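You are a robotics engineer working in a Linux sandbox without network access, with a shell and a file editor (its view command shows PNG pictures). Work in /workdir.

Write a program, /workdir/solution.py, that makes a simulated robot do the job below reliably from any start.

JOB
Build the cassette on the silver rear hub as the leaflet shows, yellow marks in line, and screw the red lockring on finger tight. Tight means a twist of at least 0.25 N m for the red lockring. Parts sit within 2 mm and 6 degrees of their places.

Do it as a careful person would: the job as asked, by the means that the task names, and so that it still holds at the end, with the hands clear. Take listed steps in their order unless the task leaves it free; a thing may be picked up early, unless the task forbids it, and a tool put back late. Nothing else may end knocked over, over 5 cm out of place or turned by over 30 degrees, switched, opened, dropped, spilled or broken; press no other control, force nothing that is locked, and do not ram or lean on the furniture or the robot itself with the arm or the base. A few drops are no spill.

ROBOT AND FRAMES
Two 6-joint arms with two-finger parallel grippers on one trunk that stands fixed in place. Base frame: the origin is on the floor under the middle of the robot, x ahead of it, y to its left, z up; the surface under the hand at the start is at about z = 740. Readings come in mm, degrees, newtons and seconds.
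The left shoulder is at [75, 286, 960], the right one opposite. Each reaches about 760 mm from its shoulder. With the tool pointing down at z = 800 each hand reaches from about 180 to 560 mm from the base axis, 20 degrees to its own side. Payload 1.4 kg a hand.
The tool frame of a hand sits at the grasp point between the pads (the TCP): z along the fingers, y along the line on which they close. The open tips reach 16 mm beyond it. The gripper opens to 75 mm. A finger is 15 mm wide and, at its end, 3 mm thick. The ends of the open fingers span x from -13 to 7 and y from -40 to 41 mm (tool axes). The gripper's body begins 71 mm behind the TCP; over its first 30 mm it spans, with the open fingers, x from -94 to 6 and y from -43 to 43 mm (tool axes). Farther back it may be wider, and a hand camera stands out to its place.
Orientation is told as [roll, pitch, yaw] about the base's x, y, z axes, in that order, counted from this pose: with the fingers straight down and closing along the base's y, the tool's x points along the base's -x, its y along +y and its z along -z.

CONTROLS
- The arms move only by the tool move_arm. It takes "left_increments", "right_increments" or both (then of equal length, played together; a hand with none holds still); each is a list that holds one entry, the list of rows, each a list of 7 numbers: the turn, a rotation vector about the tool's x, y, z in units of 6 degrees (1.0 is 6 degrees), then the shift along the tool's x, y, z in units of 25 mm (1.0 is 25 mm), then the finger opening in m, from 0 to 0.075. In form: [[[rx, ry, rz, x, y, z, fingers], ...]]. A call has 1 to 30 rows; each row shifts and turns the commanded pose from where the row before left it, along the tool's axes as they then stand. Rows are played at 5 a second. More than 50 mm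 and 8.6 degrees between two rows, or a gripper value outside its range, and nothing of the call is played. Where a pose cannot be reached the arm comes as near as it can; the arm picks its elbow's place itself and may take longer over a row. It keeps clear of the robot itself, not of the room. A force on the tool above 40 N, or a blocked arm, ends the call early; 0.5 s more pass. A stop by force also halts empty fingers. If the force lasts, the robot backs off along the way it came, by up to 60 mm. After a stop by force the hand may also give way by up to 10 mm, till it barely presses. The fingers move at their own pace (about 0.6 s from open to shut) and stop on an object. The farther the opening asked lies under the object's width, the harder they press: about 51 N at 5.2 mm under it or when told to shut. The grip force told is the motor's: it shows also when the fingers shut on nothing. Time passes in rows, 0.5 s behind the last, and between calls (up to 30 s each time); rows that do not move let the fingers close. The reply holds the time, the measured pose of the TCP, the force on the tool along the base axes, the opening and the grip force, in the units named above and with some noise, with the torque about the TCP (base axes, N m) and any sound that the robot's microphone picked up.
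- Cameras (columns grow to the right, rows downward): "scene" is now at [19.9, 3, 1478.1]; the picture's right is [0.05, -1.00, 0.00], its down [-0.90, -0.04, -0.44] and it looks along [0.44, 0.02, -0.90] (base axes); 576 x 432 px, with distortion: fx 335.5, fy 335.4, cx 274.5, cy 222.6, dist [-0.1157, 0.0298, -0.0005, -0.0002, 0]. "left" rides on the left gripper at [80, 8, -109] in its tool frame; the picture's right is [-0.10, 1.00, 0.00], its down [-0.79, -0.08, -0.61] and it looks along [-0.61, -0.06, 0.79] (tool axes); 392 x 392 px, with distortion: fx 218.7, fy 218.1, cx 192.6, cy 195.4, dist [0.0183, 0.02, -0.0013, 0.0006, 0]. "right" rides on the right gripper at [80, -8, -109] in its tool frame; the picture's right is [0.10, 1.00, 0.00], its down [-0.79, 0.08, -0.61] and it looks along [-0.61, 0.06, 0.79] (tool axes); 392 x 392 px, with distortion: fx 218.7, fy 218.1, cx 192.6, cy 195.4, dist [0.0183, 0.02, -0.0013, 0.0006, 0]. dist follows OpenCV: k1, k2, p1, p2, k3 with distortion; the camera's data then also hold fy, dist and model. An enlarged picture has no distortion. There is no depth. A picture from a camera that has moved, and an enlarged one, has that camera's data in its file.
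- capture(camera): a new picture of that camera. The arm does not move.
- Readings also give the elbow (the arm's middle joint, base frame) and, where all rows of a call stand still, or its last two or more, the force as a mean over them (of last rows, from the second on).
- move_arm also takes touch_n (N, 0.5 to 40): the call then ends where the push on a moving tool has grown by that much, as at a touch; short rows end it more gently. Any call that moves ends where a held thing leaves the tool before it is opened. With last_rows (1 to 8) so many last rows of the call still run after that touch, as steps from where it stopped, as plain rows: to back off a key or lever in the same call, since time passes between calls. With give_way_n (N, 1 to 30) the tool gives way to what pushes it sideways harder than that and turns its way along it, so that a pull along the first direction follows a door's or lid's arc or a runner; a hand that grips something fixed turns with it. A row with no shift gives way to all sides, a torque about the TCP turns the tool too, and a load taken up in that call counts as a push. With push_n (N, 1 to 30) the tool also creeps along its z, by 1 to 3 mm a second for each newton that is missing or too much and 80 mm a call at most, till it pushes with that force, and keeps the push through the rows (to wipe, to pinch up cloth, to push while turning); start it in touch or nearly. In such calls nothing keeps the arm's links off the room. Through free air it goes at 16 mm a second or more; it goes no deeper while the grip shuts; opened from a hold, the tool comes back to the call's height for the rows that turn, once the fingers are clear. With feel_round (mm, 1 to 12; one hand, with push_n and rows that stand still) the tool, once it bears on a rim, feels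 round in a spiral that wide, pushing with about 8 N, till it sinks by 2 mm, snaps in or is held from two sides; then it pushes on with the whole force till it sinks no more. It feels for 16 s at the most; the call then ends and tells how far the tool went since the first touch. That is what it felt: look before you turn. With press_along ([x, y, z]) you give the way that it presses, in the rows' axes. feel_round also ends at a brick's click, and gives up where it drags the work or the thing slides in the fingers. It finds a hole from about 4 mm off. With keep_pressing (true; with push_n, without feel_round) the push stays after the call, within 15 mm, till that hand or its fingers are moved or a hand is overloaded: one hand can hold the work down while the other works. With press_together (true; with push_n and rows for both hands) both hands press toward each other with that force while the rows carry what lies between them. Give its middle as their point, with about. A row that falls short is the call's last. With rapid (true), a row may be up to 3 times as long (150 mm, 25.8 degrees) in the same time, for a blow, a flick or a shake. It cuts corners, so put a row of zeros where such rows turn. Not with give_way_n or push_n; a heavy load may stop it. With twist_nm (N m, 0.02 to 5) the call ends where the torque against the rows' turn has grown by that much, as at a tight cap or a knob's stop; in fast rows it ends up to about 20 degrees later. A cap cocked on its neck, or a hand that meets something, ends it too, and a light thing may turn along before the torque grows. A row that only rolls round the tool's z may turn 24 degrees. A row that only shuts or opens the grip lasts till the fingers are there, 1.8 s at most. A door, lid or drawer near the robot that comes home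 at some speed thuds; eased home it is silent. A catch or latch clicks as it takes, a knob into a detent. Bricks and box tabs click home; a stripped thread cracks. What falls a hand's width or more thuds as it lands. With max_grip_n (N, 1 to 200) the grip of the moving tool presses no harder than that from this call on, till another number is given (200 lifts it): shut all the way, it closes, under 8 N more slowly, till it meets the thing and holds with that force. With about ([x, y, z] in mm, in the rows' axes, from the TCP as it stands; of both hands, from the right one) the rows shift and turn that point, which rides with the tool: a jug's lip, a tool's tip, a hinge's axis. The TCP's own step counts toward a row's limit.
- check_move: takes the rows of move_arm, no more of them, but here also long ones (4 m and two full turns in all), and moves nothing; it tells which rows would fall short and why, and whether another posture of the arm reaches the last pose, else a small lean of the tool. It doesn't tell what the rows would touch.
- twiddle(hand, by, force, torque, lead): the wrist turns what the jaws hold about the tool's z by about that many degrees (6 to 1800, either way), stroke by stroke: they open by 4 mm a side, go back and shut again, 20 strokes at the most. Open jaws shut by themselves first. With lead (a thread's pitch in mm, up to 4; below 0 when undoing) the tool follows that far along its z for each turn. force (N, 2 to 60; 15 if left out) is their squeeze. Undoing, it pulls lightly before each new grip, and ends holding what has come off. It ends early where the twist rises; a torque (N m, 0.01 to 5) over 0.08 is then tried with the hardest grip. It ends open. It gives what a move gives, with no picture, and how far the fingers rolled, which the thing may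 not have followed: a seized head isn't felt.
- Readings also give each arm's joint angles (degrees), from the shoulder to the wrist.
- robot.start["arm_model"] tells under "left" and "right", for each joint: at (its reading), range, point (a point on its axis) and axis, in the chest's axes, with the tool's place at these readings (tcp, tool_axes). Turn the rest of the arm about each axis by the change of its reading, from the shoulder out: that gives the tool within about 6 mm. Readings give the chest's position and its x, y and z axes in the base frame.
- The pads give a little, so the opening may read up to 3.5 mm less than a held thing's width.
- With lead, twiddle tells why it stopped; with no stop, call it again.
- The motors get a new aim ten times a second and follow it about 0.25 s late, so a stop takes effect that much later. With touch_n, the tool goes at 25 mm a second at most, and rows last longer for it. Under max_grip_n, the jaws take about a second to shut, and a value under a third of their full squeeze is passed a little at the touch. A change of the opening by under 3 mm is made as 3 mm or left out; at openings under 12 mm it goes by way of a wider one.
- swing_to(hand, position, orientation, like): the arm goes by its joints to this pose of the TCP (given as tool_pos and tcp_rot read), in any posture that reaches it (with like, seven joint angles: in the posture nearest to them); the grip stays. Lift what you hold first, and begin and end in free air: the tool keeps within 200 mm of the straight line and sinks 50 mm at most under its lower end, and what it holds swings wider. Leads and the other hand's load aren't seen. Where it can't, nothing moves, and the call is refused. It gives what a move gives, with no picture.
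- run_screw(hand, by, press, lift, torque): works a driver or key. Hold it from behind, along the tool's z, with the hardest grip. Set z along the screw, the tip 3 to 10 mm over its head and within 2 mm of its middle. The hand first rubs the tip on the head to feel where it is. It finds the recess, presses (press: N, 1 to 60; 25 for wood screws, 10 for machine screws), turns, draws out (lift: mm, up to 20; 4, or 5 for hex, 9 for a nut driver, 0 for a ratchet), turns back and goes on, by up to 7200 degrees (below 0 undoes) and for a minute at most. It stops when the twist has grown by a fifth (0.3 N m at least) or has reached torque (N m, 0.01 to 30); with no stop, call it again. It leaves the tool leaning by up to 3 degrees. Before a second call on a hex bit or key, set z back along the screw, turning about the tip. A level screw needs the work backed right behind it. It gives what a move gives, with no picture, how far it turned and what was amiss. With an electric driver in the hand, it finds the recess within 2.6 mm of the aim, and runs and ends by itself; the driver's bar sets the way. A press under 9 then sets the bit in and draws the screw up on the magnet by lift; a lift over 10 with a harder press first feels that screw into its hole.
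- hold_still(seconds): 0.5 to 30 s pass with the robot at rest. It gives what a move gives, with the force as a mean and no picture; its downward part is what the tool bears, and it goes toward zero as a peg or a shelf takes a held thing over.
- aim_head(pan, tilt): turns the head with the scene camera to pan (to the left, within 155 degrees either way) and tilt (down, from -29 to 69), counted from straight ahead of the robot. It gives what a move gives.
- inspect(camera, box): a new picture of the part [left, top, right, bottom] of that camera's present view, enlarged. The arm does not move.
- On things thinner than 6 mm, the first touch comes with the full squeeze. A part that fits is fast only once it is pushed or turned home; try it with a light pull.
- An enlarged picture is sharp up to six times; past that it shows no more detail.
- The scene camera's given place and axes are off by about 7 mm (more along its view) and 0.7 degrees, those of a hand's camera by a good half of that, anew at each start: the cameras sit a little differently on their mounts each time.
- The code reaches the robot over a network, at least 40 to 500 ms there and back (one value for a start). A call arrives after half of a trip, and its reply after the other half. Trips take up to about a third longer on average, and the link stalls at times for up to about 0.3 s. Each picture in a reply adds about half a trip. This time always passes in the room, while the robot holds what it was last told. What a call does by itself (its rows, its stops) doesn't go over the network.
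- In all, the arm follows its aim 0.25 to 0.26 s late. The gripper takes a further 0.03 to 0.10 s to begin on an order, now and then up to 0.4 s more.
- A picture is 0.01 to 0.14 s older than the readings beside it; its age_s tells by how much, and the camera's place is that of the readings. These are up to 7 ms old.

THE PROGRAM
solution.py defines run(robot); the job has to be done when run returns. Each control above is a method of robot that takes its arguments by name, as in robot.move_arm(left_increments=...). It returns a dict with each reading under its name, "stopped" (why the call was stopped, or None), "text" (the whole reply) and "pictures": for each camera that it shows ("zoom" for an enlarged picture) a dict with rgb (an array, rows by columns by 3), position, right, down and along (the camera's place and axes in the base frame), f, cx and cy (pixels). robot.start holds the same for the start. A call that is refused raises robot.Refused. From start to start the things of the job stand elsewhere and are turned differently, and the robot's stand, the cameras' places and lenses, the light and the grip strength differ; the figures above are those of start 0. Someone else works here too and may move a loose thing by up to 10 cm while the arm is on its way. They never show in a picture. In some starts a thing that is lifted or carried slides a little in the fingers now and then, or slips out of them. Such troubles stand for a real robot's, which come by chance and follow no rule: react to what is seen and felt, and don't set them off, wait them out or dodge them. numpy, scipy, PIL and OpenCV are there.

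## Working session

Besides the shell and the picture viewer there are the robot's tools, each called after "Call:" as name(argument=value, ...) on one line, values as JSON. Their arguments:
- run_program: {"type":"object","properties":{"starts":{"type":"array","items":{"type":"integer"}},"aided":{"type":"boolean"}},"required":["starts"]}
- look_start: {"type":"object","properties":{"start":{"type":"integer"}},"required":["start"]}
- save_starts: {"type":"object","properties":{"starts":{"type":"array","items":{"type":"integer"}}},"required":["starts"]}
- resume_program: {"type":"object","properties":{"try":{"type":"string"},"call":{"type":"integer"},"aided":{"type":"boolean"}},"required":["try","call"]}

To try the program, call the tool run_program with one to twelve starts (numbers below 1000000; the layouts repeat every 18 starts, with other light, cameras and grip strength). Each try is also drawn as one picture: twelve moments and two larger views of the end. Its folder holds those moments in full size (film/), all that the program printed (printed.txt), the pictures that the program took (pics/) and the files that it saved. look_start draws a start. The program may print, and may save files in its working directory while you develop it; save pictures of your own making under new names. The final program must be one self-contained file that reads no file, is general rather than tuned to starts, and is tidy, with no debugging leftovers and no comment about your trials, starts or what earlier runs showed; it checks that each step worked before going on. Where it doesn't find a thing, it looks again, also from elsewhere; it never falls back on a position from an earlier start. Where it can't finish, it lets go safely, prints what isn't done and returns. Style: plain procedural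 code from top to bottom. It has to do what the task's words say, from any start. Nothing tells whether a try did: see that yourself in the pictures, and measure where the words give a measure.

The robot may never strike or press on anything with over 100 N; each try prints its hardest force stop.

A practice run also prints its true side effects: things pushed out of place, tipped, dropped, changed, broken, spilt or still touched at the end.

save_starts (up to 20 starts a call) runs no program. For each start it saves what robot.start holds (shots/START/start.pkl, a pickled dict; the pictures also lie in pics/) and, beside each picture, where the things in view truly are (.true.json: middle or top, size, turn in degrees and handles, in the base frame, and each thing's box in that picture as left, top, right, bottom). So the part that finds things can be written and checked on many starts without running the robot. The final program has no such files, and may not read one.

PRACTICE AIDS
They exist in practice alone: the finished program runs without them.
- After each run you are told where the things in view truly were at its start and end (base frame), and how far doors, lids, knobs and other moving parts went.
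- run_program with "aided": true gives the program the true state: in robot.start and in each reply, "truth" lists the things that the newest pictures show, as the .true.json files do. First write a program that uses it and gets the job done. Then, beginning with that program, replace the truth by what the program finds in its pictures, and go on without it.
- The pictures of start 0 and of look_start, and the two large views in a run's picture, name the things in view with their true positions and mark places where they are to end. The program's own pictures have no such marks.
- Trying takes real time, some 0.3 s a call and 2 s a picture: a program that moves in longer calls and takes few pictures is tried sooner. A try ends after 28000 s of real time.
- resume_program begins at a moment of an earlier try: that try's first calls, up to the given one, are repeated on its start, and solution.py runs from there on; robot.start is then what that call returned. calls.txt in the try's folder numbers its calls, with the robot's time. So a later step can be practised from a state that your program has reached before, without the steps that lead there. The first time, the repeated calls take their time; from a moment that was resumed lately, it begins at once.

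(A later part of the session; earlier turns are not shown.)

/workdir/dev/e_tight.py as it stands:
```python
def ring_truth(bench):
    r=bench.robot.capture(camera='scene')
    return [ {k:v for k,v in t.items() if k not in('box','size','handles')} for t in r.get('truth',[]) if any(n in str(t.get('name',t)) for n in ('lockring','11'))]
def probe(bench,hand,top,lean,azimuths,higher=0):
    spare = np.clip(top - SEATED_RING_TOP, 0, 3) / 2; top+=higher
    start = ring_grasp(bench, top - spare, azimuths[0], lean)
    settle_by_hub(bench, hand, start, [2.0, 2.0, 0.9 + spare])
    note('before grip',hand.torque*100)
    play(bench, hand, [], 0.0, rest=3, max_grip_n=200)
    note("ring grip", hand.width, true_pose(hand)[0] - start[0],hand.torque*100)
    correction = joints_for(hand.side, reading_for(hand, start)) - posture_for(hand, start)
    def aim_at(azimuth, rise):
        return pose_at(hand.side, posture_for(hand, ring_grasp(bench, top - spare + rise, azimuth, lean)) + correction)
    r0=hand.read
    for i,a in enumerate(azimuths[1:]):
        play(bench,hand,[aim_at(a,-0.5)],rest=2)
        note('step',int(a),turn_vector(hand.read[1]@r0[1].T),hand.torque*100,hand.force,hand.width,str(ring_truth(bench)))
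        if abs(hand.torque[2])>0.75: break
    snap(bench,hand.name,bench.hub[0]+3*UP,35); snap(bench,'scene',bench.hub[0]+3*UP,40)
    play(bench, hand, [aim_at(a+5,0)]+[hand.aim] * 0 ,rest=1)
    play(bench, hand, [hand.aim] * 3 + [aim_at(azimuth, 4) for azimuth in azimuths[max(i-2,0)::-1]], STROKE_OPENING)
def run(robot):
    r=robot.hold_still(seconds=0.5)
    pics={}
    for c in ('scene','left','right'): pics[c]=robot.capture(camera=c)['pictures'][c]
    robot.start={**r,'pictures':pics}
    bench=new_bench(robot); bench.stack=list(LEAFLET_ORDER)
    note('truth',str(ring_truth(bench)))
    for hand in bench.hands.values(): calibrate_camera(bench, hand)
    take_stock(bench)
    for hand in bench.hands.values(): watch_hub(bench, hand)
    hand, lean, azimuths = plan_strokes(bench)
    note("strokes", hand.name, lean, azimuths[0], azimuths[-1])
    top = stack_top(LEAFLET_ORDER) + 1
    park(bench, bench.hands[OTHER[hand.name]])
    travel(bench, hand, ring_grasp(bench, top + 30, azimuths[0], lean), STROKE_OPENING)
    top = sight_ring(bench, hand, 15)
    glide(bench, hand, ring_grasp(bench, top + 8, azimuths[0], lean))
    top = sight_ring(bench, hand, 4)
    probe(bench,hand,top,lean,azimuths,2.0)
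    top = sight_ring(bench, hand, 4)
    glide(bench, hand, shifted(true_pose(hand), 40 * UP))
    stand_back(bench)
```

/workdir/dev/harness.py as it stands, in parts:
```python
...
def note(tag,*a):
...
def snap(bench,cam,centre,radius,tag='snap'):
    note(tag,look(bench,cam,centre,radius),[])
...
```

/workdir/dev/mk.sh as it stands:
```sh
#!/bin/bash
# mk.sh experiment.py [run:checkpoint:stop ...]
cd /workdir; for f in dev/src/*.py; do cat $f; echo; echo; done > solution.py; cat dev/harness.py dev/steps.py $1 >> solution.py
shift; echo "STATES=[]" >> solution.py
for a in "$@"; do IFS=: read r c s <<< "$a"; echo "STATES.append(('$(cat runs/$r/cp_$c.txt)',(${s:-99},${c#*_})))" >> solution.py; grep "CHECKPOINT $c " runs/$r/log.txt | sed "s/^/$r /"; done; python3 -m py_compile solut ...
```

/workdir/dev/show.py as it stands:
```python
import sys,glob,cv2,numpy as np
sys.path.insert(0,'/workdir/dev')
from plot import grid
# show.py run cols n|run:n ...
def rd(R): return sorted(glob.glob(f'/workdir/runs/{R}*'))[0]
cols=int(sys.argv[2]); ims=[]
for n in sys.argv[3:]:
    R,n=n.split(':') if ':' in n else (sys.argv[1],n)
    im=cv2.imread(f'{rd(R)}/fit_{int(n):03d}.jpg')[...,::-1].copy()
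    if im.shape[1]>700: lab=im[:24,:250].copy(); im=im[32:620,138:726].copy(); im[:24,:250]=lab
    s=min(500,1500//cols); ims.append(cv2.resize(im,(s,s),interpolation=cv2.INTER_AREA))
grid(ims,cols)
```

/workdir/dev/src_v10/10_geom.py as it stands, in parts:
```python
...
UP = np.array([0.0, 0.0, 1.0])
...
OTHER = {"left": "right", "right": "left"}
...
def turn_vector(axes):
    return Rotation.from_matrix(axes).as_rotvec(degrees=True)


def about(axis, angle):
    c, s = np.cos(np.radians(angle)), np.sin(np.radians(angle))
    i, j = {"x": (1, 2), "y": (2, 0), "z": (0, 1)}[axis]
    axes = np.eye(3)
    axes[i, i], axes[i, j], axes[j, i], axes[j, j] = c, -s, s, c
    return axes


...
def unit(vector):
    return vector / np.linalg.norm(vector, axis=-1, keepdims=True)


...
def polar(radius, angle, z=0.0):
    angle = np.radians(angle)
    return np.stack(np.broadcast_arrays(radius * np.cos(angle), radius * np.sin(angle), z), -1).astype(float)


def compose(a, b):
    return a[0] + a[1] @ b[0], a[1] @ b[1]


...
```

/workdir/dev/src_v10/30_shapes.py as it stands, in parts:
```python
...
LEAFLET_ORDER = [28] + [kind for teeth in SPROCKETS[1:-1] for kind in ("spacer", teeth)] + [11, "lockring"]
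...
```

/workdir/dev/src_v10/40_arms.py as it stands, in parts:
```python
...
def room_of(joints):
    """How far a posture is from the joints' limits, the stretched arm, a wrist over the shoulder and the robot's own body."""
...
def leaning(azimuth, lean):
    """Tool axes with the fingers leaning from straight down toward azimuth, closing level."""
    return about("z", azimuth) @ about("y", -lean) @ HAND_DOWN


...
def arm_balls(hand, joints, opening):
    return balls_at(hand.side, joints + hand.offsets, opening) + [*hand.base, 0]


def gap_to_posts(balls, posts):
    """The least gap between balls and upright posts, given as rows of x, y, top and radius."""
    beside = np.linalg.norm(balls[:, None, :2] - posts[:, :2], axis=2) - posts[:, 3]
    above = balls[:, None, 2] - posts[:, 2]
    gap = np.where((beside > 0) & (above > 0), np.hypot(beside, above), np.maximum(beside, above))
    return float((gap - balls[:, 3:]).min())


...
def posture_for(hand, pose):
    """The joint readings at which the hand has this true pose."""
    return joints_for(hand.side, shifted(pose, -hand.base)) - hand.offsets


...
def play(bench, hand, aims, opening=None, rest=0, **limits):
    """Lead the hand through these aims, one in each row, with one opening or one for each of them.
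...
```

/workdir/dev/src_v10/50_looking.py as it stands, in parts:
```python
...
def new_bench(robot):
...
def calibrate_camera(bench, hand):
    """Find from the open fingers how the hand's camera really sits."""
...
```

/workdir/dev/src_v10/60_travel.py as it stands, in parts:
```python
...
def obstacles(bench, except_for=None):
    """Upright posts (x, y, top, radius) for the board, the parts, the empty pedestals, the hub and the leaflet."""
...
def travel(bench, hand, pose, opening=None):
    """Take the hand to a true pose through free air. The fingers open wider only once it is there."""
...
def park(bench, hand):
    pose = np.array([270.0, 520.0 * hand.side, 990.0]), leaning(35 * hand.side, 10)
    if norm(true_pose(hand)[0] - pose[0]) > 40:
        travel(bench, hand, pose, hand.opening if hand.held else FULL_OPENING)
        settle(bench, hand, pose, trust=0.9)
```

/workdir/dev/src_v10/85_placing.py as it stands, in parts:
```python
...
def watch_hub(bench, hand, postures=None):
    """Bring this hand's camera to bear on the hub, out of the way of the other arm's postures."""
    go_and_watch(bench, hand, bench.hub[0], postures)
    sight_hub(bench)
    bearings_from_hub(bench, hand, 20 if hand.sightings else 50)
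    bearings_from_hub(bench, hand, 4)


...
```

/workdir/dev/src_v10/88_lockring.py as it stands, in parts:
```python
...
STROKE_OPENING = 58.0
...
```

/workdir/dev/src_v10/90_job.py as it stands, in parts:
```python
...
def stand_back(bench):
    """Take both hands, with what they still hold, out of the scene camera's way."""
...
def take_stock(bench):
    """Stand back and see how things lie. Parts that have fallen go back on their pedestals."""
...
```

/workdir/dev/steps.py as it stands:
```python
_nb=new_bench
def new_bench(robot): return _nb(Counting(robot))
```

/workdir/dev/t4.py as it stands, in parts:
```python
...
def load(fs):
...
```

```bash
cd /workdir; python3 dev/show.py 063 3 13 14 16; python3 - <<'E'
import cv2,pickle,numpy as np
ims=[]
for n in (13,14,16):
    v,im,p=pickle.load(open(f'/workdir/runs/063_start409/fit_{n:03d}.pkl','rb'))
    im=((im/255.)**.6*255).astype(np.uint8)
    h,w=im.shape[:2]; s=min(h,w); im=im[:s,(w-s)//2:(w+s)//2]
    ims.append(cv2.resize(im,(640,640),interpolation=cv2.INTER_CUBIC))
cv2.imwrite('/workdir/pics/a.png',np.hstack(ims)[...,::-1])
E
```

```text
(no output)
```

View /workdir/pics/a.png

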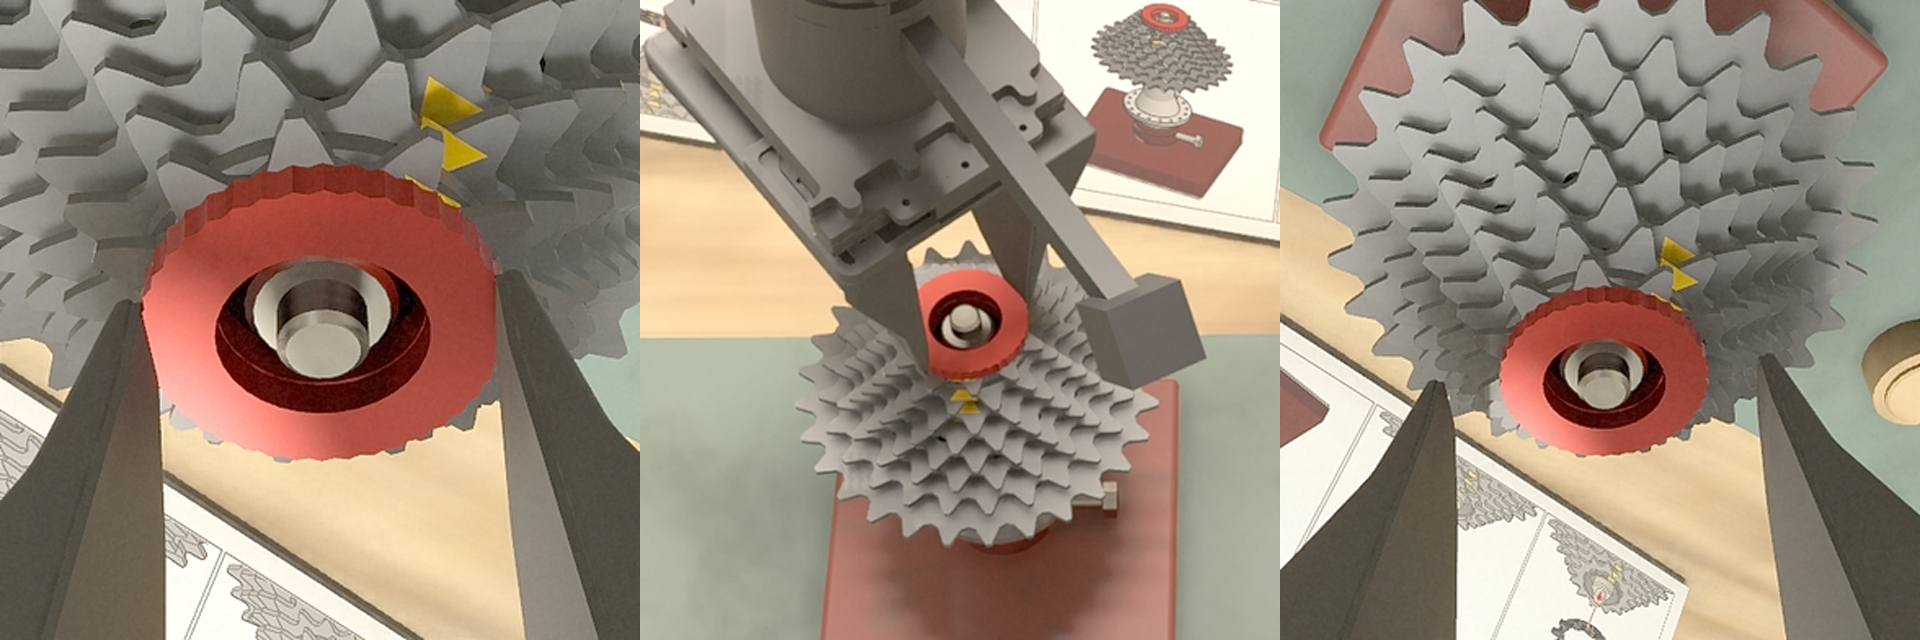

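```bash
cd /workdir; python3 - <<'E'
s=open('dev/e_tight.py').read()
i=s.index("    r0=hand.read"); j=s.index("def run(robot)")
s=s[:i]+'''    r0=hand.read; a=azimuths[0]
    def step(a):
        play(bench,hand,[aim_at(a,-0.3)],rest=3)
        t=ring_truth(bench)[0]
        note('step',float(a),float(turn_vector(hand.read[1]@r0[1].T)[2]),hand.torque*100,hand.force,hand.width,t['yaw'],t['tilt'])
    for k in range(40):
        a-=1.5; step(a)
        if hand.torque[2]>1.15: break
    for k in range(14):
        a+=2; step(a)
    for k in range(40):
        a-=2; step(a)
        if hand.torque[2]>0.8: break
    a+=4; step(a)
    play(bench, hand, [hand.aim] * 3 + [aim_at(a, 4)], STROKE_OPENING)
    note('end',str(ring_truth(bench)))
'''+s[j:]
s=s.replace("azimuths,2.0)","azimuths[5:],1.0)").replace("azimuths[0], lean), STROKE_OPENING)\n    top = sight","azimuths[5], lean), STROKE_OPENING)\n    top = sight").replace("top + 8, azimuths[0]","top + 8, azimuths[5]")
open('dev/e_tight.py','w').write(s)
E
dev/mk.sh dev/e_tight.py
```

```text
(no output)
```

Call:
resume_program(try="061_start409", call=805, aided=true)

```text
start 409: the program ran to its end; ended at 1981 s after 115 calls; force stops 0; side effects: none; picture: runs/064_start409/film.png
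truly, at the start (base frame, mm): twenty-eight-tooth sprocket middle [450.0, 420.0, 770.0], turned -78.0 degrees; black spacer ring middle [275.0, -30.0, 772.0], turned -90.0 degrees; twenty-four-tooth sprocket middle [455.0, 265.0, 770.0], turned -105.0 degrees; black spacer ring middle [275.0, -105.0, 772.0], turned -90.0 degrees; twenty-one-tooth sprocket middle [290.0, 430.0, 770.0], turned -70.0 degrees; black spacer ring middle [275.0, -180.0, 772.0], turned -90.0 degrees; nineteen-tooth sprocket middle [305.0, 305.0, 770.0], turned -98.0 degrees; black spacer ring middle [360.0, -30.0, 772.0], turned -90.0 degrees; seventeen-tooth sprocket middle [465.0, -45.0, 770.0], turned -76.0 degrees; black spacer ring middle [360.0, -105.0, 772.0], turned -90.0 degrees; fifteen-tooth sprocket middle [290.0, 195.0, 770.0], turned -108.0 degrees; black spacer ring middle [360.0, -180.0, 772.0], turned -90.0 degrees; thirteen-tooth sprocket middle [470.0, -240.0, 770.0], turned -81.0 degrees; eleven-tooth sprocket middle [470.0, -148.0, 771.0], turned -102.0 degrees; red lockring middle [325.0, -255.0, 766.0], turned -90.0 degrees; silver rear hub middle [435.0, 95.0, 819.0], turned -90.0 degrees
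truly, at the end (base frame, mm): twenty-eight-tooth sprocket middle [436.0, 96.0, 848.0], turned -91.0 degrees; twenty-four-tooth sprocket middle [436.0, 96.0, 853.0], turned -91.0 degrees; twenty-one-tooth sprocket middle [436.0, 96.0, 857.0], turned -91.0 degrees; nineteen-tooth sprocket middle [436.0, 96.0, 862.0], turned -91.0 degrees; seventeen-tooth sprocket middle [436.0, 96.0, 867.0], turned -91.0 degrees; fifteen-tooth sprocket middle [436.0, 96.0, 872.0], turned -91.0 degrees; thirteen-tooth sprocket middle [436.0, 96.0, 876.0], turned -91.0 degrees; eleven-tooth sprocket middle [437.0, 96.0, 880.0], turned -91.0 degrees; red lockring middle [436.0, 96.0, 881.0], turned -92.0 degrees
```

```bash
cd /workdir; grep -a -E "step|grip|snap|ring|STOP" runs/064_start409/log.txt | cut -c1-200
```

```text
[1 0s] truth [{'name': 'red lockring', 'centre': [436.0, 96.0, 881.0], 'yaw': -88.0, 'tilt': 0, 'foot_top_z': [876.0, 886.0]}]
[28 1876s] ring #8 0.95 [-0.  -0.   5.5]
[30 1878s] ring #10 0.93 [ 0.1 -0.   5.7]
[32 1883s] before grip [-2. -2.  4.]
[33 1885s] ring grip 37.30 [-1.5 -0.2 -0.3] [20.  1.  4.]
[35 1887s] step 13.50 -0.10 [ 9.  0. 15.] [ 0.8 -1.5  1.5] 37.30 -88.00 0
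[37 1889s] step 12.00 -1.70 [32.  3. 14.] [ 1.4 -2.1  1.4] 37.30 -90.00 0
[39 1892s] step 10.50 -2.90 [ 3.  0. 16.] [ 1.3 -1.8  1.7] 37.30 -91.00 0
[41 1894s] step 9.00 -3.21 [19.  1. 43.] [ 1.8 -2.1  1.7] 37.30 -91.00 0
[43 1896s] step 7.50 -3.23 [21. -2. 58.] [ 0.1 -2.1  1. ] 37.30 -91.00 0
[45 1898s] step 6.00 -3.53 [18. -3. 83.] [-1.9 -0.9 -0. ] 37.30 -91.00 0
[47 1901s] step 4.50 -3.96 [ 32.   0. 105.] [ 0.8 -2.4  1.8] 37.30 -91.00 0
[49 1903s] step 3.00 -4.69 [ 24.   0. 115.] [-0.2 -1.9  0.5] 37.60 -91.00 0
[51 1905s] step 1.50 -5.80 [ 15.  -2. 117.] [-0.8 -2.   0.4] 37.60 -92.00 0
[53 1908s] step 3.50 -5.90 [20. -3. 85.] [-1.1 -1.4  0.4] 37.60 -92.00 0
[55 1910s] step 5.50 -5.79 [10.  3. 55.] [ 1.  -1.8  1.9] 37.60 -92.00 0
[57 1912s] step 7.50 -5.59 [14.  0. 30.] [-1.9  0.2  0. ] 37.60 -92.00 0
[59 1914s] step 9.50 -5.47 [-6.  1.  7.] [-0.5  0.3  0.2] 37.60 -92.00 0
[61 1916s] step 11.50 -4.57 [-24.   0. -12.] [0.6 0.5 1.1] 37.60 -91.00 0
[63 1919s] step 13.50 -2.66 [-21.  -1. -16.] [-0.1  0.9  0.7] 37.60 -89.00 0
[65 1921s] step 15.50 -0.76 [-13.  -5. -14.] [-1.2  1.7  0.1] 37.60 -88.00 0
[67 1923s] step 17.50 1.25 [-27.  -3. -13.] [-1.   1.4  0.2] 37.60 -86.00 0
[69 1925s] step 19.50 3.05 [-11.   4. -17.] [0.  0.3 0.8] 37.60 -84.00 0
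[71 1928s] step 21.50 5.07 [  4.   0. -10.] [0.3 0.2 0. ] 37.60 -82.00 0
[73 1930s] step 23.50 7.47 [ -9.   0. -12.] [-0.4  0.7  0.1] 37.60 -80.00 0
[75 1932s] step 25.50 9.50 [-19.  -2. -11.] [-2.2  1.8 -0.1] 37.30 -78.00 0
[77 1934s] step 27.50 11.38 [ -9.  -7. -13.] [-0.5  0.2  0.4] 37.30 -77.00 0
[79 1937s] step 29.50 13.20 [ 16.   6. -12.] [-0.  -0.1  0.5] 37.30 -75.00 0
[81 1939s] step 27.50 13.00 [-14. -10.   6.] [-2.8  1.6  0.5] 37.30 -75.00 0
[83 1941s] step 25.50 11.70 [ 7.  4. 14.] [-1.4 -0.3  0.3] 37.30 -77.00 0
[85 1943s] step 23.50 9.68 [17.  4. 15.] [ 1.8 -2.1  0.9] 37.30 -79.00 0
[87 1946s] step 21.50 7.98 [14.  4. 12.] [ 1.7 -1.9  1.2] 37.30 -80.00 0
[89 1948s] step 19.50 5.88 [11.  2. 12.] [-1.6 -0.1 -0.1] 37.30 -83.00 0
[91 1950s] step 17.50 3.97 [ 5.  1. 14.] [ 1.9 -2.1  1.8] 37.30 -84.00 0
[93 1952s] step 15.50 2.25 [ 3.  4. 16.] [-0.4 -1.2  0.1] 37.30 -86.00 0
[95 1954s] step 13.50 0.16 [ 7.  0. 12.] [-0.9 -0.6  0.1] 37.30 -88.00 0
[97 1957s] step 11.50 -1.66 [14. -1. 17.] [-2.1 -0.2  0.1] 37.30 -90.00 0
[99 1959s] step 9.50 -3.06 [16. -3. 35.] [-1.3 -0.1  0.1] 37.30 -92.00 0
[101 1961s] step 7.50 -3.27 [15. -4. 59.] [-1.5 -0.6 -0.2] 37.30 -92.00 0
[103 1964s] step 5.50 -3.47 [19. -5. 81.] [-2.5 -0.6  0.1] 37.30 -92.00 0
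[105 1966s] step 9.50 -3.27 [ 5.  0. 29.] [ 1.4 -1.4  1.7] 37.30 -92.00 0
[107 1968s] end [{'name': 'red lockring', 'centre': [436.0, 96.0, 881.0], 'yaw': -92.0, 'tilt': 0, 'foot_top_z': [876.0, 886.0]}]
[108 1968s] ring #13 0.90 [-0.1  0.   5.6]
```

```bash
cd /workdir; cat dev/src/85_placing.py; sed -n 1,60p dev/src/30_shapes.py
```

```text
# ---------------------------------------------------------------- putting a part on the hub

HELD_SHARE = 0.33
ON_HUB_SHARE = 0.5
STRADDLE = 39.0


def look_at_hub(bench, camera, span):
    """A view of the hub, in which the part that is being put on hides what lies behind it."""
    view = look(bench, camera, bench.hub[0] - 14 * UP, (62 if bench.stack else 45) + span)
    parts = [(hand.held.kind, compose(true_pose(hand), hand.held.grip)) for hand in bench.hands.values() if hand.held]
    parts += [(bench.loose.kind, bench.loose.pose)] if bench.loose else []
    return hiding(view, [hidden_by_part(kind, pose, view["pose"][0]) for kind, pose in parts])


def sight_hub(bench):
    """Fit the hub anew in the scene camera."""
    outline = hub_outline(bench.stack)
    view = look_at_hub(bench, "scene", 0)
    pose, share = locate([view], outline, bench.hub, [3, 3, 3, 0.3, 0.3, 3], 6)
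    note("hub scene", view, [(outline, pose)], share, difference(pose, bench.hub))
    if share < SURE_SHARE:
        raise Trouble("the hub is not where it was")
    bench.hub = pose


def bearings_from_hub(bench, hand, span):
    """Look at the hub with the hand's camera and correct the hand's true pose by it. Gives the view."""
    outline = hub_outline(bench.stack)
    view = look_at_hub(bench, hand.name, span)
    seen, share = locate([view], outline, bench.hub, *leeway(span), spin=min(span / 4, 5))
    note("hub hand", view, [(outline, seen)], share, difference(seen, bench.hub))
    if share < HELD_SHARE:
        raise Trouble(f"the {hand.name} hand's camera can't make out the hub")
    take_bearings(hand, seen, bench.hub, span)
    eye = eye_of(bench, hand.name)
    return {**view, "pose": eye, "hidden": hidden_by_hands(bench, eye[0])}


def watch_hub(bench, hand, postures=None):
    """Bring this hand's camera to bear on the hub, out of the way of the other arm's postures."""
    go_and_watch(bench, hand, bench.hub[0], postures)
    sight_hub(bench)
    bearings_from_hub(bench, hand, 20 if hand.sightings else 50)
    bearings_from_hub(bench, hand, 4)


def settle_by_hub(bench, hand, target, tolerance):
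    """Settle at a pose beside the hub, and correct it till the hand's camera agrees."""
    for _ in range(8):
        settle(bench, hand, target)
        bearings_from_hub(bench, hand, 4)
        if (np.abs(target[0] - true_pose(hand)[0]) < tolerance).all():
            return


def sight_held(bench, hand, span):
    """Find the held part near the hub, and so its place in the hand."""
    kind = hand.held.kind
    views = [] if is_pinched(kind) else [bearings_from_hub(bench, hand, span)]
    guess = compose(true_pose(hand), hand.held.grip)
    views += [look(bench, camera, guess[0], radius_of(kind) + span + 8) for camera in ("scene", OTHER[hand.name])]
    views = [hiding(view, [hidden_by_post((*bench.hub[0], 15.0), view["pose"][0])]) for view in views]
    seen, share = fit_part(views, kind, guess, *leeway(span), CLEAR_MARK if span > 10 else None)
    note("held", views, [(part_outline(kind), seen)], share, difference(seen, guess))
    if share < HELD_SHARE or not is_gripping(hand, kind):
        raise Trouble(f"the {name_of(kind)} can't be made out in the hand")
    hand.held.grip = relative(true_pose(hand), seen)
    note("on hub", *held_on_hub(bench, hand))


def over_hub(bench, hand, height, yaw=0.0):
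    """The tool's pose that holds the part in line with the hub, its underside this high over the freehub."""
    part = (height + height_of(hand.held.kind)) * UP, hand.held.grasp.tip @ about("z", hand.held.yaw + yaw)
    return compose(compose(bench.hub, part), inverse(hand.held.grip))


def held_on_hub(bench, hand):
    """Where the held part's underside is in the hub's frame, and how far it is turned out of line."""
    place, axes = relative(bench.hub, compose(true_pose(hand), hand.held.grip))
    return place - height_of(hand.held.kind) * axes[:, 2], turn_vector(hand.held.grasp.tip.T @ axes @ about("z", -hand.held.yaw))


def line_up(bench, hand):
    """Bring the held part in line with the hub, just over the freehub."""
    for _ in range(6):
        settle(bench, hand, over_hub(bench, hand, 3))
        sight_held(bench, hand, 3)
        place, rotation = held_on_hub(bench, hand)
        if norm(place[:2]) < 0.9 and norm(rotation[:2]) < 1.5 and (abs(rotation[2]) < 0.7 or hand.held.kind not in SPROCKETS):
            return


def lower(bench, hand, start, end, step=0.6, circling=0.0, twisting=0.0, aside=(0, 0, 0)):
    """Lower the held part with a tremble, circling and twisting that much, with the aim that far aside.
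    Gives the place it has got to in the hub's frame."""
    def aim_at(height, yaw=0.0, shift=0.0):
        return reading_for(hand, shifted(over_hub(bench, hand, height, yaw), bench.hub[1] @ aside + shift))

    heights = np.linspace(start, end, max(int(abs(start - end) / step), 18 if circling else 6))
    aims = [aim_at(height, twisting * np.sin(0.7 * row), polar(circling, 47 * row)) for row, height in enumerate(heights)]
    play(bench, hand, trembling(hand, aims + [aim_at(end)] * 4, [1.4] * len(aims) + [1.2, 1.0, 0.8, 0]))
    note("lower", end, *held_on_hub(bench, hand), hand.force)
    return held_on_hub(bench, hand)[0]


def slide_on(bench, hand):
    """Work the held part onto the splines and down to where it can be let go. A part that bears on the freehub's
    rim skates aside as the arm gives, so the aim is set against that. Gives how far aside the aim still lies."""
    goal = release_height(bench, hand.held.kind)
    entered = max(goal, -2.4)
    place, aside = lower(bench, hand, 3, -8), np.zeros(3)
    for circling, twisting in ((1.0, 1.0), (1.5, 1.5), (2.5, 2.5)):
        if place[2] > entered:
            aside -= place * [1, 1, 0]
            place = lower(bench, hand, -8, -8, circling=circling, twisting=twisting, aside=aside)
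    if place[2] < entered and goal < -6:
        lower(bench, hand, -8, min(goal - 0.5, -8), 1.2)
        return np.zeros(3)
    return aside


def let_go(bench, hand, way_out, aside=0.0):
    """Open the fingers and draw them away from the part. Under a pinched one they have only the room that the stack leaves."""
    kind = hand.held.kind
    bench.loose, hand.held = SimpleNamespace(kind=kind, pose=compose(true_pose(hand), hand.held.grip)), None
    opening = min(FULL_OPENING, 2 * radius_of(kind) + 12)
    play(bench, hand, [], (8.0 if bench.stack else PINCH_OPENING) if is_pinched(kind) else opening, rest=3)
    aims = [shifted(hand.aim, share * way_out - aside) for share in np.linspace(0.15, 1, 10) ** 1.5]
    play(bench, hand, trembling(hand, aims, np.linspace(1.3, 0, 10)), rest=1)


def sight_on_hub(bench, kind, cameras):
    """The pose of a part that has been let go on the freehub, or None if it isn't seen there."""
    level = stack_top(bench.stack) + height_of(kind)
    views = [look(bench, camera, bench.hub[0] + (level + 3) * UP, radius_of(kind) + 16) for camera in cameras]
    fits = []
    for rise in np.arange(0, 3 - level, 3.0).tolist() or [0]:
        outline = on_hub_outline(kind, level + rise)
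        for tip in [np.zeros(3), *polar(9, np.arange(0, 360, 45))]:
            guess = compose(bench.hub, ((level + rise) * UP, turn(tip)))
            fits.append(refine(views, outline, guess, [1, 1, 4, 4, 4, 3]))
        if max(share for _, share in fits) > 0.7:
            break
    seen, share = max(fits, key=lambda fit: fit[1])
    note("seated", views, [(outline, seen)], share, relative(bench.hub, seen)[0] - level * UP, turn_vector(relative(bench.hub, seen)[1]))
    return seen if share > ON_HUB_SHARE else None


def press_flat(bench, hand, part):
    """Press a part that has stuck on the splines down onto the stack, with a fingertip on each side of the freehub."""
    def straddling(axes, height):
        return bench.hub[0] + height * UP - axes @ FINGER_CORNER, axes

    posts, choices = obstacles(bench), []
    high, seat = relative(bench.hub, part.pose)[0][2] + 4, stack_top(bench.stack) + height_of(part.kind)
    for azimuth, lean in product(range(0, 360, 10), range(5, 46, 5)):
        axes = leaning(azimuth, lean)
        found = postures_for(hand, [straddling(axes, height) for height in (seat, seat - 20, 30)])
        if found and gap_to_posts(arm_balls(hand, found[0][0], STRADDLE)[BODY], posts) > 8:
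            choices.append((100 * abs(axes[:, 1] @ part.pose[1][:, 2]) + 0.5 * min(found[1], 12) - 0.1 * lean, axes, found[0]))
    if not choices:
        raise Trouble(f"the {hand.name} hand can't press the {name_of(part.kind)} down")
    _, axes, postures = max(choices, key=lambda choice: choice[0])
    watch_hub(bench, bench.hands[OTHER[hand.name]], postures)
    travel(bench, hand, straddling(axes, 30), STRADDLE)
    bearings_from_hub(bench, hand, 12)
    settle_by_hub(bench, hand, straddling(axes, max(high + 6, 4)), 1.5)
    heights = np.r_[np.arange(max(high + 6, 4), seat - 20, -2.0), np.full(6, seat - 20)]
    play(bench, hand, trembling(hand, [reading_for(hand, straddling(axes, height)) for height in heights], 1.2))
    glide(bench, hand, straddling(axes, 30))


def see_seated(bench, hand, kind):
    """See that the part lies flat on the stack, and press it down where it doesn't."""
    for presses_left in (3, 2, 1, 0):
        seen = sight_on_hub(bench, kind, ("scene", OTHER[hand.name]))
        if seen is None:
            raise Trouble(f"the {name_of(kind)} can't be made out on the hub")
        bench.loose, (place, axes) = SimpleNamespace(kind=kind, pose=seen), relative(bench.hub, seen)
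        if kind == "lockring" or abs(place[2] - stack_top(bench.stack + [kind])) < 1.8 and tilt_of(axes) < 3:
            return
        if presses_left:
            press_flat(bench, hand, bench.loose)
    raise Trouble(f"the {name_of(kind)} doesn't lie flat on the stack")


def room_on_hub(bench, hand, yaw):
    """The room that the arm has to lower the held part when that is turned this far out of line."""
    if abs(wrap(yaw - askew_of(hand.held))) > 30:
        return -np.inf
    heights = (19, release_height(bench, hand.held.kind))
    return min(room_of(posture_for(hand, over_hub(bench, hand, height, yaw - hand.held.yaw))) for height in heights)


def approach(bench, hand, yaw):
    """Come down to just over the axle, with the held part turned this far out of line."""
    hand.held.yaw = yaw
    settle(bench, hand, over_hub(bench, hand, 19), trust=0.8)
    sight_held(bench, hand, 5)


def rest_on_splines(bench, hand):
    """Set the held sprocket, which is turned out of line, on the ends of the splines and round the freehub's rim."""
    for _ in range(6):
        line_up(bench, hand)
        aside = -lower(bench, hand, 3, -4) * [1, 1, 0]
        lower(bench, hand, -4, -4, circling=1.0, aside=aside)
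        sight_held(bench, hand, 3)
        place, _ = held_on_hub(bench, hand)
        if norm(place[:2]) < 1.3 and place[2] < 0.8:
            return
    raise Trouble(f"the {name_of(hand.held.kind)} doesn't rest safely on the hub")


def pinch_anew(bench, hand):
    """Rest a sprocket that sits askew in the fingers on the hub, and pinch it further round."""
    held, askew = hand.held, askew_of(hand.held)
    yaws = [yaw for yaw in askew + np.arange(-28, 29, 2) if abs(yaw) > 6 and room_on_hub(bench, hand, yaw) > 2] or [askew]
    approach(bench, hand, min(yaws, key=abs))
    rest_on_splines(bench, hand)
    resting = compose(true_pose(hand), held.grip)
    play(bench, hand, [], 36.0, rest=3)
    for askew in np.linspace(0, held.yaw, 8):
        held.grip = askew_grip(held.grasp, askew)
        if room_on_hub(bench, hand, held.yaw) > 2:
            break
    play(bench, hand, trembling(hand, line(hand.aim, reading_for(hand, over_hub(bench, hand, 3)), 2, 2), 1.5))
    for height in (3, 1, 0):
        settle(bench, hand, over_hub(bench, hand, height), trust=0.7)
    held.grip = relative(true_pose(hand), resting)
    play(bench, hand, [], 0.0, rest=5, max_grip_n=200)
    lower(bench, hand, 0, 19, 2.0)
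    sight_held(bench, hand, 12)


def carry_to_hub(bench, hand):
    """Bring the held part over the hub with its mark to the stripe."""
    hand.held.yaw = askew_of(hand.held)
    travel(bench, hand, over_hub(bench, hand, 36))
    sight_held(bench, hand, 20)
    for _ in range(8):
        worth_a_new_grip = is_pinched(hand.held.kind) and abs(askew_of(hand.held)) > 8
        note("room", room_on_hub(bench, hand, 0), askew_of(hand.held))
        if room_on_hub(bench, hand, 0) > (3 if worth_a_new_grip else -1):
            return approach(bench, hand, 0.0)
        if is_pinched(hand.held.kind):
            pinch_anew(bench, hand)
    raise Trouble(f"the {name_of(hand.held.kind)} sits too far askew in the fingers")


def put_on_splines(bench, hand):
    """Slide the held sprocket or spacer onto the freehub, and let it go once it is seen to be on."""
    for _ in range(3):
        line_up(bench, hand)
        aside = slide_on(bench, hand)
        sight_held(bench, hand, 3)
        place, _ = held_on_hub(bench, hand)
        if place[2] < -1.9 and norm(place[:2]) < 1.6:
            return let_go(bench, hand, bench.hub[1] @ hand.held.grasp.way_out, bench.hub[1] @ aside)
    raise Trouble(f"the {name_of(hand.held.kind)} doesn't go onto the splines")
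# ---------------------------------------------------------------- the shapes of the things
# A part's frame lies in the middle of its top face, with z up and x toward its yellow mark.
# The hub's frame lies in the middle of the freehub's top rim, with x toward its yellow stripe.

SPROCKETS = (28, 24, 21, 19, 17, 15, 13, 11)
LIGHTENING_HOLES = {28: (38.25, 3.8), 24: (34.25, 3.9), 21: (31.2, 3.25), 19: (29.18, 2.1)}
LEAFLET_ORDER = [28] + [kind for teeth in SPROCKETS[1:-1] for kind in ("spacer", teeth)] + [11, "lockring"]
FREEHUB_LENGTH = 33.35
AXLE_HEIGHT = 8.2
STUB_HEIGHT = 3.8
RIBS = [(22.5, 7.3)] + [(middle, 9.8) for middle in range(60, 301, 40)] + [(337.5, 7.3)]


def name_of(kind):
    return f"{kind}-tooth sprocket" if kind in SPROCKETS else kind


def pitch_radius(teeth):
    return 6.35 / np.sin(np.pi / teeth)


def radius_of(kind):
    return {"spacer": 21.5, "lockring": 20.0}.get(kind) or pitch_radius(kind) + 2


def height_of(kind):
    return {"spacer": 2.85, "lockring": 10.0, 11: 4.8}.get(kind, 1.8)


def rim_height_of(kind):
    return {"spacer": 3.0, "lockring": 4.5}.get(kind, 1.8)


def pedestal_of(kind):
    """The radius and the height of the pedestal that such a part lies on, and the radius of the stub in its bore."""
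    return {"spacer": (19.5, 21.8, 17.0), "lockring": (14.4, 11.5, 10.4)}.get(kind, (19.5, 19.6, 15.2))


def stack_top(stack):
    """The height in the hub's frame that these parts reach on it."""
    return sum(height_of(kind) for kind in stack) - FREEHUB_LENGTH


def stack_levels(stack):
    return [(kind, stack_top(stack[:count + 1])) for count, kind in enumerate(stack)]


def segment(a, b, count, weight=1.0):
    a, b = np.asarray(a, float), np.asarray(b, float)
    points = a + (b - a) * (np.arange(count)[:, None] + 0.5) / count
    return np.column_stack([points, np.tile(unit(b - a), (count, 1)), np.full(count, weight)])


def arc(radius, z, count, weight=1.0, middle=0.0, half=180.0, centre=(0, 0, 0)):
    angles = middle + half * ((np.arange(count) + 0.5) * 2 / count - 1)
    return np.column_stack([polar(radius, angles, z) + centre, polar(1, angles + 90), np.full(count, weight)])


def behind_cylinder(points, eye, radius, top, bottom):
    """Which points are hidden from the eye by an upright cylinder round the z axis."""
```

```bash
cd /workdir; cat > dev/e_side.py <<'E'
def dump(bench,cam='scene'):
    r=bench.robot.capture(camera=cam)
    for t in r.get('truth',[]): note('T',str({k:v for k,v in t.items() if k not in('box',)}))
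def begin(robot,stack):
    r=robot.hold_still(seconds=0.5)
    pics={}
    for c in ('scene','left','right'): pics[c]=robot.capture(camera=c)['pictures'][c]
    robot.start={**r,'pictures':pics}
    bench=new_bench(robot); bench.stack=list(stack)
    dump(bench)
    for hand in bench.hands.values(): calibrate_camera(bench, hand)
    take_stock(bench)
    for hand in bench.hands.values(): watch_hub(bench, hand)
    return bench
def run(robot):
    bench=begin(robot,LEAFLET_ORDER)
    for hand in bench.hands.values():
        park(bench,bench.hands[OTHER[hand.name]])
        best=[]
        for az,lean,d,dz in product(range(-180,180,15),range(60,125,10),(90,110,140),(-10,10,30,50,70)):
            axes=leaning(az,lean); 
            for flip in (0,180):
                ax=axes@about('z',flip)
                eye_t=bench.hub[0]+polar(d,az+180,dz-15)
                pose=(eye_t-ax@hand.mount[0],ax)
                cam=compose(pose,hand.mount); v=unit(bench.hub[0]-15*UP-cam[0])
                if v@cam[1][:,2]<0.85: continue
                j=posture_for(hand,pose)
                if room_of(j)<5: continue
                if gap_to_posts(arm_balls(hand,j,75.),obstacles(bench))<22: continue
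                best.append((abs(dz)+0.1*d,az,lean,d,dz,pose))
        best.sort(key=lambda b:b[0]); note('n',len(best))
        for b in best[:1]:
            note('pose',str(b[:5]))
            try:
                travel(bench,hand,b[-1],75.)
                snap(bench,hand.name,bench.hub[0]-12*UP,50); snap(bench,hand.name,bench.hub[0]-6*UP,28); dump(bench,hand.name)
            except Trouble as t: note('trouble',t)
    stand_back(bench)
E
dev/mk.sh dev/e_side.py
```

```text
(no output)
```

Call:
resume_program(try="061_start409", call=805, aided=true)

```text
start 409: the program ran to its end; ended at 1921 s after 45 calls; force stops 0; side effects: none; picture: runs/065_start409/film.png
truly, at the start (base frame, mm): twenty-eight-tooth sprocket middle [450.0, 420.0, 770.0], turned -78.0 degrees; black spacer ring middle [275.0, -30.0, 772.0], turned -90.0 degrees; twenty-four-tooth sprocket middle [455.0, 265.0, 770.0], turned -105.0 degrees; black spacer ring middle [275.0, -105.0, 772.0], turned -90.0 degrees; twenty-one-tooth sprocket middle [290.0, 430.0, 770.0], turned -70.0 degrees; black spacer ring middle [275.0, -180.0, 772.0], turned -90.0 degrees; nineteen-tooth sprocket middle [305.0, 305.0, 770.0], turned -98.0 degrees; black spacer ring middle [360.0, -30.0, 772.0], turned -90.0 degrees; seventeen-tooth sprocket middle [465.0, -45.0, 770.0], turned -76.0 degrees; black spacer ring middle [360.0, -105.0, 772.0], turned -90.0 degrees; fifteen-tooth sprocket middle [290.0, 195.0, 770.0], turned -108.0 degrees; black spacer ring middle [360.0, -180.0, 772.0], turned -90.0 degrees; thirteen-tooth sprocket middle [470.0, -240.0, 770.0], turned -81.0 degrees; eleven-tooth sprocket middle [470.0, -148.0, 771.0], turned -102.0 degrees; red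 lockring middle [325.0, -255.0, 766.0], turned -90.0 degrees; silver rear hub middle [435.0, 95.0, 819.0], turned -90.0 degrees
truly, at the end (base frame, mm): twenty-eight-tooth sprocket middle [436.0, 96.0, 848.0], turned -90.0 degrees; twenty-four-tooth sprocket middle [436.0, 96.0, 853.0], turned -90.0 degrees; black spacer ring middle [436.0, 96.0, 864.0], turned -90.0 degrees; twenty-one-tooth sprocket middle [436.0, 96.0, 857.0], turned -91.0 degrees; black spacer ring middle [436.0, 96.0, 874.0], turned -89.0 degrees; nineteen-tooth sprocket middle [436.0, 96.0, 862.0], turned -90.0 degrees; seventeen-tooth sprocket middle [436.0, 96.0, 867.0], turned -90.0 degrees; fifteen-tooth sprocket middle [436.0, 96.0, 872.0], turned -90.0 degrees; black spacer ring middle [436.0, 96.0, 869.0], turned -90.0 degrees; thirteen-tooth sprocket middle [436.0, 96.0, 876.0], turned -90.0 degrees; eleven-tooth sprocket middle [436.0, 96.0, 880.0], turned -90.0 degrees; red lockring middle [436.0, 96.0, 881.0], turned -88.0 degrees
```

```bash
cd /workdir; cat runs/065_start409/log.txt | cut -c1-260
```

```text
[1 0s] T {'name': 'twenty-eight-tooth sprocket', 'centre': [436.0, 96.0, 848.0], 'size': [115.0, 117.0, 2.0], 'yaw': -90.0, 'tilt': 0, 'foot_top_z': [847.0, 849.0]}
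[1 0s] T {'name': 'twenty-four-tooth sprocket', 'centre': [436.0, 96.0, 853.0], 'size': [99.0, 101.0, 2.0], 'yaw': -90.0, 'tilt': 0, 'foot_top_z': [852.0, 853.0]}
[1 0s] T {'name': 'twenty-one-tooth sprocket', 'centre': [436.0, 96.0, 857.0], 'size': [88.0, 89.0, 2.0], 'yaw': -91.0, 'tilt': 0, 'foot_top_z': [856.0, 858.0]}
[1 0s] T {'name': 'nineteen-tooth sprocket', 'centre': [436.0, 96.0, 862.0], 'size': [80.0, 81.0, 2.0], 'yaw': -90.0, 'tilt': 0, 'foot_top_z': [861.0, 863.0]}
[1 0s] T {'name': 'seventeen-tooth sprocket', 'centre': [436.0, 96.0, 867.0], 'size': [72.0, 73.0, 2.0], 'yaw': -90.0, 'tilt': 0, 'foot_top_z': [866.0, 868.0]}
[1 0s] T {'name': 'fifteen-tooth sprocket', 'centre': [436.0, 96.0, 872.0], 'size': [64.0, 65.0, 2.0], 'yaw': -90.0, 'tilt': 0, 'foot_top_z': [871.0, 872.0]}
[1 0s] T {'name': 'thirteen-tooth sprocket', 'centre': [436.0, 96.0, 876.0], 'size': [56.0, 57.0, 2.0], 'yaw': -90.0, 'tilt': 0, 'foot_top_z': [875.0, 877.0]}
[1 0s] T {'name': 'eleven-tooth sprocket', 'centre': [436.0, 96.0, 880.0], 'size': [48.0, 48.0, 5.0], 'yaw': -90.0, 'tilt': 0, 'foot_top_z': [877.0, 882.0]}
[1 0s] T {'name': 'red lockring', 'centre': [436.0, 96.0, 881.0], 'size': [40.0, 40.0, 10.0], 'yaw': -88.0, 'tilt': 0, 'foot_top_z': [876.0, 886.0]}
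[3 0s] cal 0.89 [-7.   0.6  4.4] [-0.1 -0.1  0.2]
[5 0s] cal 0.96 [ 5.4  0.1 -6.1] [0.  0.  0.3]
[16 1816s] survey 0 [436.7  96.1 880. ] -179.71 752.00
[16 1816s] tier 0
[18 1828s] hub scene #1 0.72 [-0.1 -0.   0.1  0.   0.   0. ]
[19 1828s] hub hand #2 0.76 [-0.8 -6.  -2.4  1.   2.1 -2. ]
[20 1828s] hub hand #3 0.66 [-0.   0.1  0.1  0.1 -0.  -0.1]
[20 1828s] tier 0
[22 1850s] hub scene #4 0.72 [-0. -0.  0.  0.  0.  0.]
[23 1850s] hub hand #5 0.68 [-2.3  2.  -1.3 -0.2  0.1  1. ]
[24 1850s] hub hand #6 0.69 [ 0.2 -0.5  0.4  0.  -0.  -0. ]
[24 1850s] tier 0
[26 1876s] settled [-0.2  0.1 -0.9  0.1  0.1 -0. ]
[26 1876s] n 96
[26 1876s] pose (19.0, -105, 60, 90, 10)
[26 1876s] tier 0
[29 1886s] snap #7
[30 1886s] snap #8
[31 1886s] T {'name': 'twenty-eight-tooth sprocket', 'centre': [436.0, 96.0, 848.0], 'size': [115.0, 117.0, 2.0], 'yaw': -90.0, 'tilt': 0, 'foot_top_z': [847.0, 849.0]}
[31 1886s] T {'name': 'twenty-four-tooth sprocket', 'centre': [436.0, 96.0, 853.0], 'size': [99.0, 101.0, 2.0], 'yaw': -90.0, 'tilt': 0, 'foot_top_z': [852.0, 853.0]}
[31 1886s] T {'name': 'twenty-one-tooth sprocket', 'centre': [436.0, 96.0, 857.0], 'size': [88.0, 89.0, 2.0], 'yaw': -91.0, 'tilt': 0, 'foot_top_z': [856.0, 858.0]}
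[31 1886s] T {'name': 'black spacer ring', 'centre': [436.0, 96.0, 874.0], 'size': [43.0, 43.0, 3.0], 'yaw': -89.0, 'tilt': 0, 'foot_top_z': [872.0, 875.0]}
[31 1886s] T {'name': 'nineteen-tooth sprocket', 'centre': [436.0, 96.0, 862.0], 'size': [80.0, 81.0, 2.0], 'yaw': -90.0, 'tilt': 0, 'foot_top_z': [861.0, 863.0]}
[31 1886s] T {'name': 'seventeen-tooth sprocket', 'centre': [436.0, 96.0, 867.0], 'size': [72.0, 73.0, 2.0], 'yaw': -90.0, 'tilt': 0, 'foot_top_z': [866.0, 868.0]}
[31 1886s] T {'name': 'fifteen-tooth sprocket', 'centre': [436.0, 96.0, 872.0], 'size': [64.0, 65.0, 2.0], 'yaw': -90.0, 'tilt': 0, 'foot_top_z': [871.0, 872.0]}
[31 1886s] T {'name': 'black spacer ring', 'centre': [436.0, 96.0, 869.0], 'size': [43.0, 43.0, 3.0], 'yaw': -90.0, 'tilt': 0, 'foot_top_z': [868.0, 871.0]}
[31 1886s] T {'name': 'thirteen-tooth sprocket', 'centre': [436.0, 96.0, 876.0], 'size': [56.0, 57.0, 2.0], 'yaw': -90.0, 'tilt': 0, 'foot_top_z': [875.0, 877.0]}
[31 1886s] T {'name': 'eleven-tooth sprocket', 'centre': [436.0, 96.0, 880.0], 'size': [48.0, 48.0, 5.0], 'yaw': -90.0, 'tilt': 0, 'foot_top_z': [877.0, 882.0]}
[31 1886s] T {'name': 'red lockring', 'centre': [436.0, 96.0, 881.0], 'size': [40.0, 40.0, 10.0], 'yaw': -88.0, 'tilt': 0, 'foot_top_z': [876.0, 886.0]}
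[31 1886s] T {'name': 'silver rear hub', 'centre': [436.0, 96.0, 819.0], 'size': [124.0, 114.0, 139.0], 'yaw': -90.0, 'tilt': 0, 'foot_top_z': [749.0, 888.0]}
[31 1886s] T {'name': 'cassette job board', 'centre': [375.0, 95.0, 756.0], 'size': [800.0, 300.0, 33.0], 'yaw': -90.0, 'tilt': 0, 'foot_top_z': [740.0, 773.0]}
[31 1886s] T {'name': 'cassette leaflet', 'centre': [688.0, 76.0, 873.0], 'size': [420.0, 193.0, 265.0], 'yaw': -103.0, 'tilt': 0, 'foot_top_z': [740.0, 1005.0]}
[31 1886s] tier 0
[33 1898s] settled [-0.6 -0.   0.1  0.   0.2 -0.2]
[33 1898s] n 46
[33 1898s] pose (19.0, -15, 70, 90, 10)
[33 1898s] tier 0
[36 1907s] snap #9
[37 1907s] snap #10
[38 1907s] T {'name': 'twenty-eight-tooth sprocket', 'centre': [436.0, 96.0, 848.0], 'size': [115.0, 117.0, 2.0], 'yaw': -90.0, 'tilt': 0, 'foot_top_z': [847.0, 849.0]}
[38 1907s] T {'name': 'twenty-four-tooth sprocket', 'centre': [436.0, 96.0, 853.0], 'size': [99.0, 101.0, 2.0], 'yaw': -90.0, 'tilt': 0, 'foot_top_z': [852.0, 853.0]}
[38 1907s] T {'name': 'black spacer ring', 'centre': [436.0, 96.0, 864.0], 'size': [43.0, 43.0, 3.0], 'yaw': -90.0, 'tilt': 0, 'foot_top_z': [863.0, 866.0]}
[38 1907s] T {'name': 'twenty-one-tooth sprocket', 'centre': [436.0, 96.0, 857.0], 'size': [88.0, 89.0, 2.0], 'yaw': -91.0, 'tilt': 0, 'foot_top_z': [856.0, 858.0]}
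[38 1907s] T {'name': 'black spacer ring', 'centre': [436.0, 96.0, 874.0], 'size': [43.0, 43.0, 3.0], 'yaw': -89.0, 'tilt': 0, 'foot_top_z': [872.0, 875.0]}
[38 1907s] T {'name': 'nineteen-tooth sprocket', 'centre': [436.0, 96.0, 862.0], 'size': [80.0, 81.0, 2.0], 'yaw': -90.0, 'tilt': 0, 'foot_top_z': [861.0, 863.0]}
[38 1907s] T {'name': 'seventeen-tooth sprocket', 'centre': [436.0, 96.0, 867.0], 'size': [72.0, 73.0, 2.0], 'yaw': -90.0, 'tilt': 0, 'foot_top_z': [866.0, 868.0]}
[38 1907s] T {'name': 'fifteen-tooth sprocket', 'centre': [436.0, 96.0, 872.0], 'size': [64.0, 65.0, 2.0], 'yaw': -90.0, 'tilt': 0, 'foot_top_z': [871.0, 872.0]}
[38 1907s] T {'name': 'black spacer ring', 'centre': [436.0, 96.0, 869.0], 'size': [43.0, 43.0, 3.0], 'yaw': -90.0, 'tilt': 0, 'foot_top_z': [868.0, 871.0]}
[38 1907s] T {'name': 'thirteen-tooth sprocket', 'centre': [436.0, 96.0, 876.0], 'size': [56.0, 57.0, 2.0], 'yaw': -90.0, 'tilt': 0, 'foot_top_z': [875.0, 877.0]}
[38 1907s] T {'name': 'eleven-tooth sprocket', 'centre': [436.0, 96.0, 880.0], 'size': [48.0, 48.0, 5.0], 'yaw': -90.0, 'tilt': 0, 'foot_top_z': [877.0, 882.0]}
[38 1907s] T {'name': 'red lockring', 'centre': [436.0, 96.0, 881.0], 'size': [40.0, 40.0, 10.0], 'yaw': -88.0, 'tilt': 0, 'foot_top_z': [876.0, 886.0]}
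[38 1907s] T {'name': 'silver rear hub', 'centre': [436.0, 96.0, 819.0], 'size': [124.0, 114.0, 139.0], 'yaw': -90.0, 'tilt': 0, 'foot_top_z': [749.0, 888.0]}
[38 1907s] T {'name': 'cassette job board', 'centre': [375.0, 95.0, 756.0], 'size': [800.0, 300.0, 33.0], 'yaw': -90.0, 'tilt': 0, 'foot_top_z': [740.0, 773.0]}
[38 1907s] T {'name': 'cassette leaflet', 'centre': [688.0, 76.0, 873.0], 'size': [420.0, 193.0, 265.0], 'yaw': -103.0, 'tilt': 0, 'foot_top_z': [740.0, 1005.0]}
[38 1907s] tier 0
[41 1921s] settled [-1.   1.4 -0.6  0.2  0.3  0. ]
```

```bash
cd /workdir; cat > dev/raw.py <<'E'
import cv2,pickle,numpy as np,sys,glob
ims=[]
for a in sys.argv[3:]:
    R,n=a.split(':') if ':' in a else (sys.argv[1],a)
    v,im,p=pickle.load(open(sorted(glob.glob(f'/workdir/runs/{R}*'))[0]+f'/fit_{int(n):03d}.pkl','rb'))
    im=((im/255.)**.6*255).astype(np.uint8)
    h,w=im.shape[:2]; s=min(h,w); im=im[:s,(w-s)//2:(w+s)//2]
    ims.append(cv2.resize(im,(int(sys.argv[2]),)*2,interpolation=cv2.INTER_CUBIC))
cv2.imwrite('/workdir/pics/a.png',np.hstack(ims)[...,::-1])
E
python3 dev/raw.py 065 780 8 10
```

```text
(no output)
```

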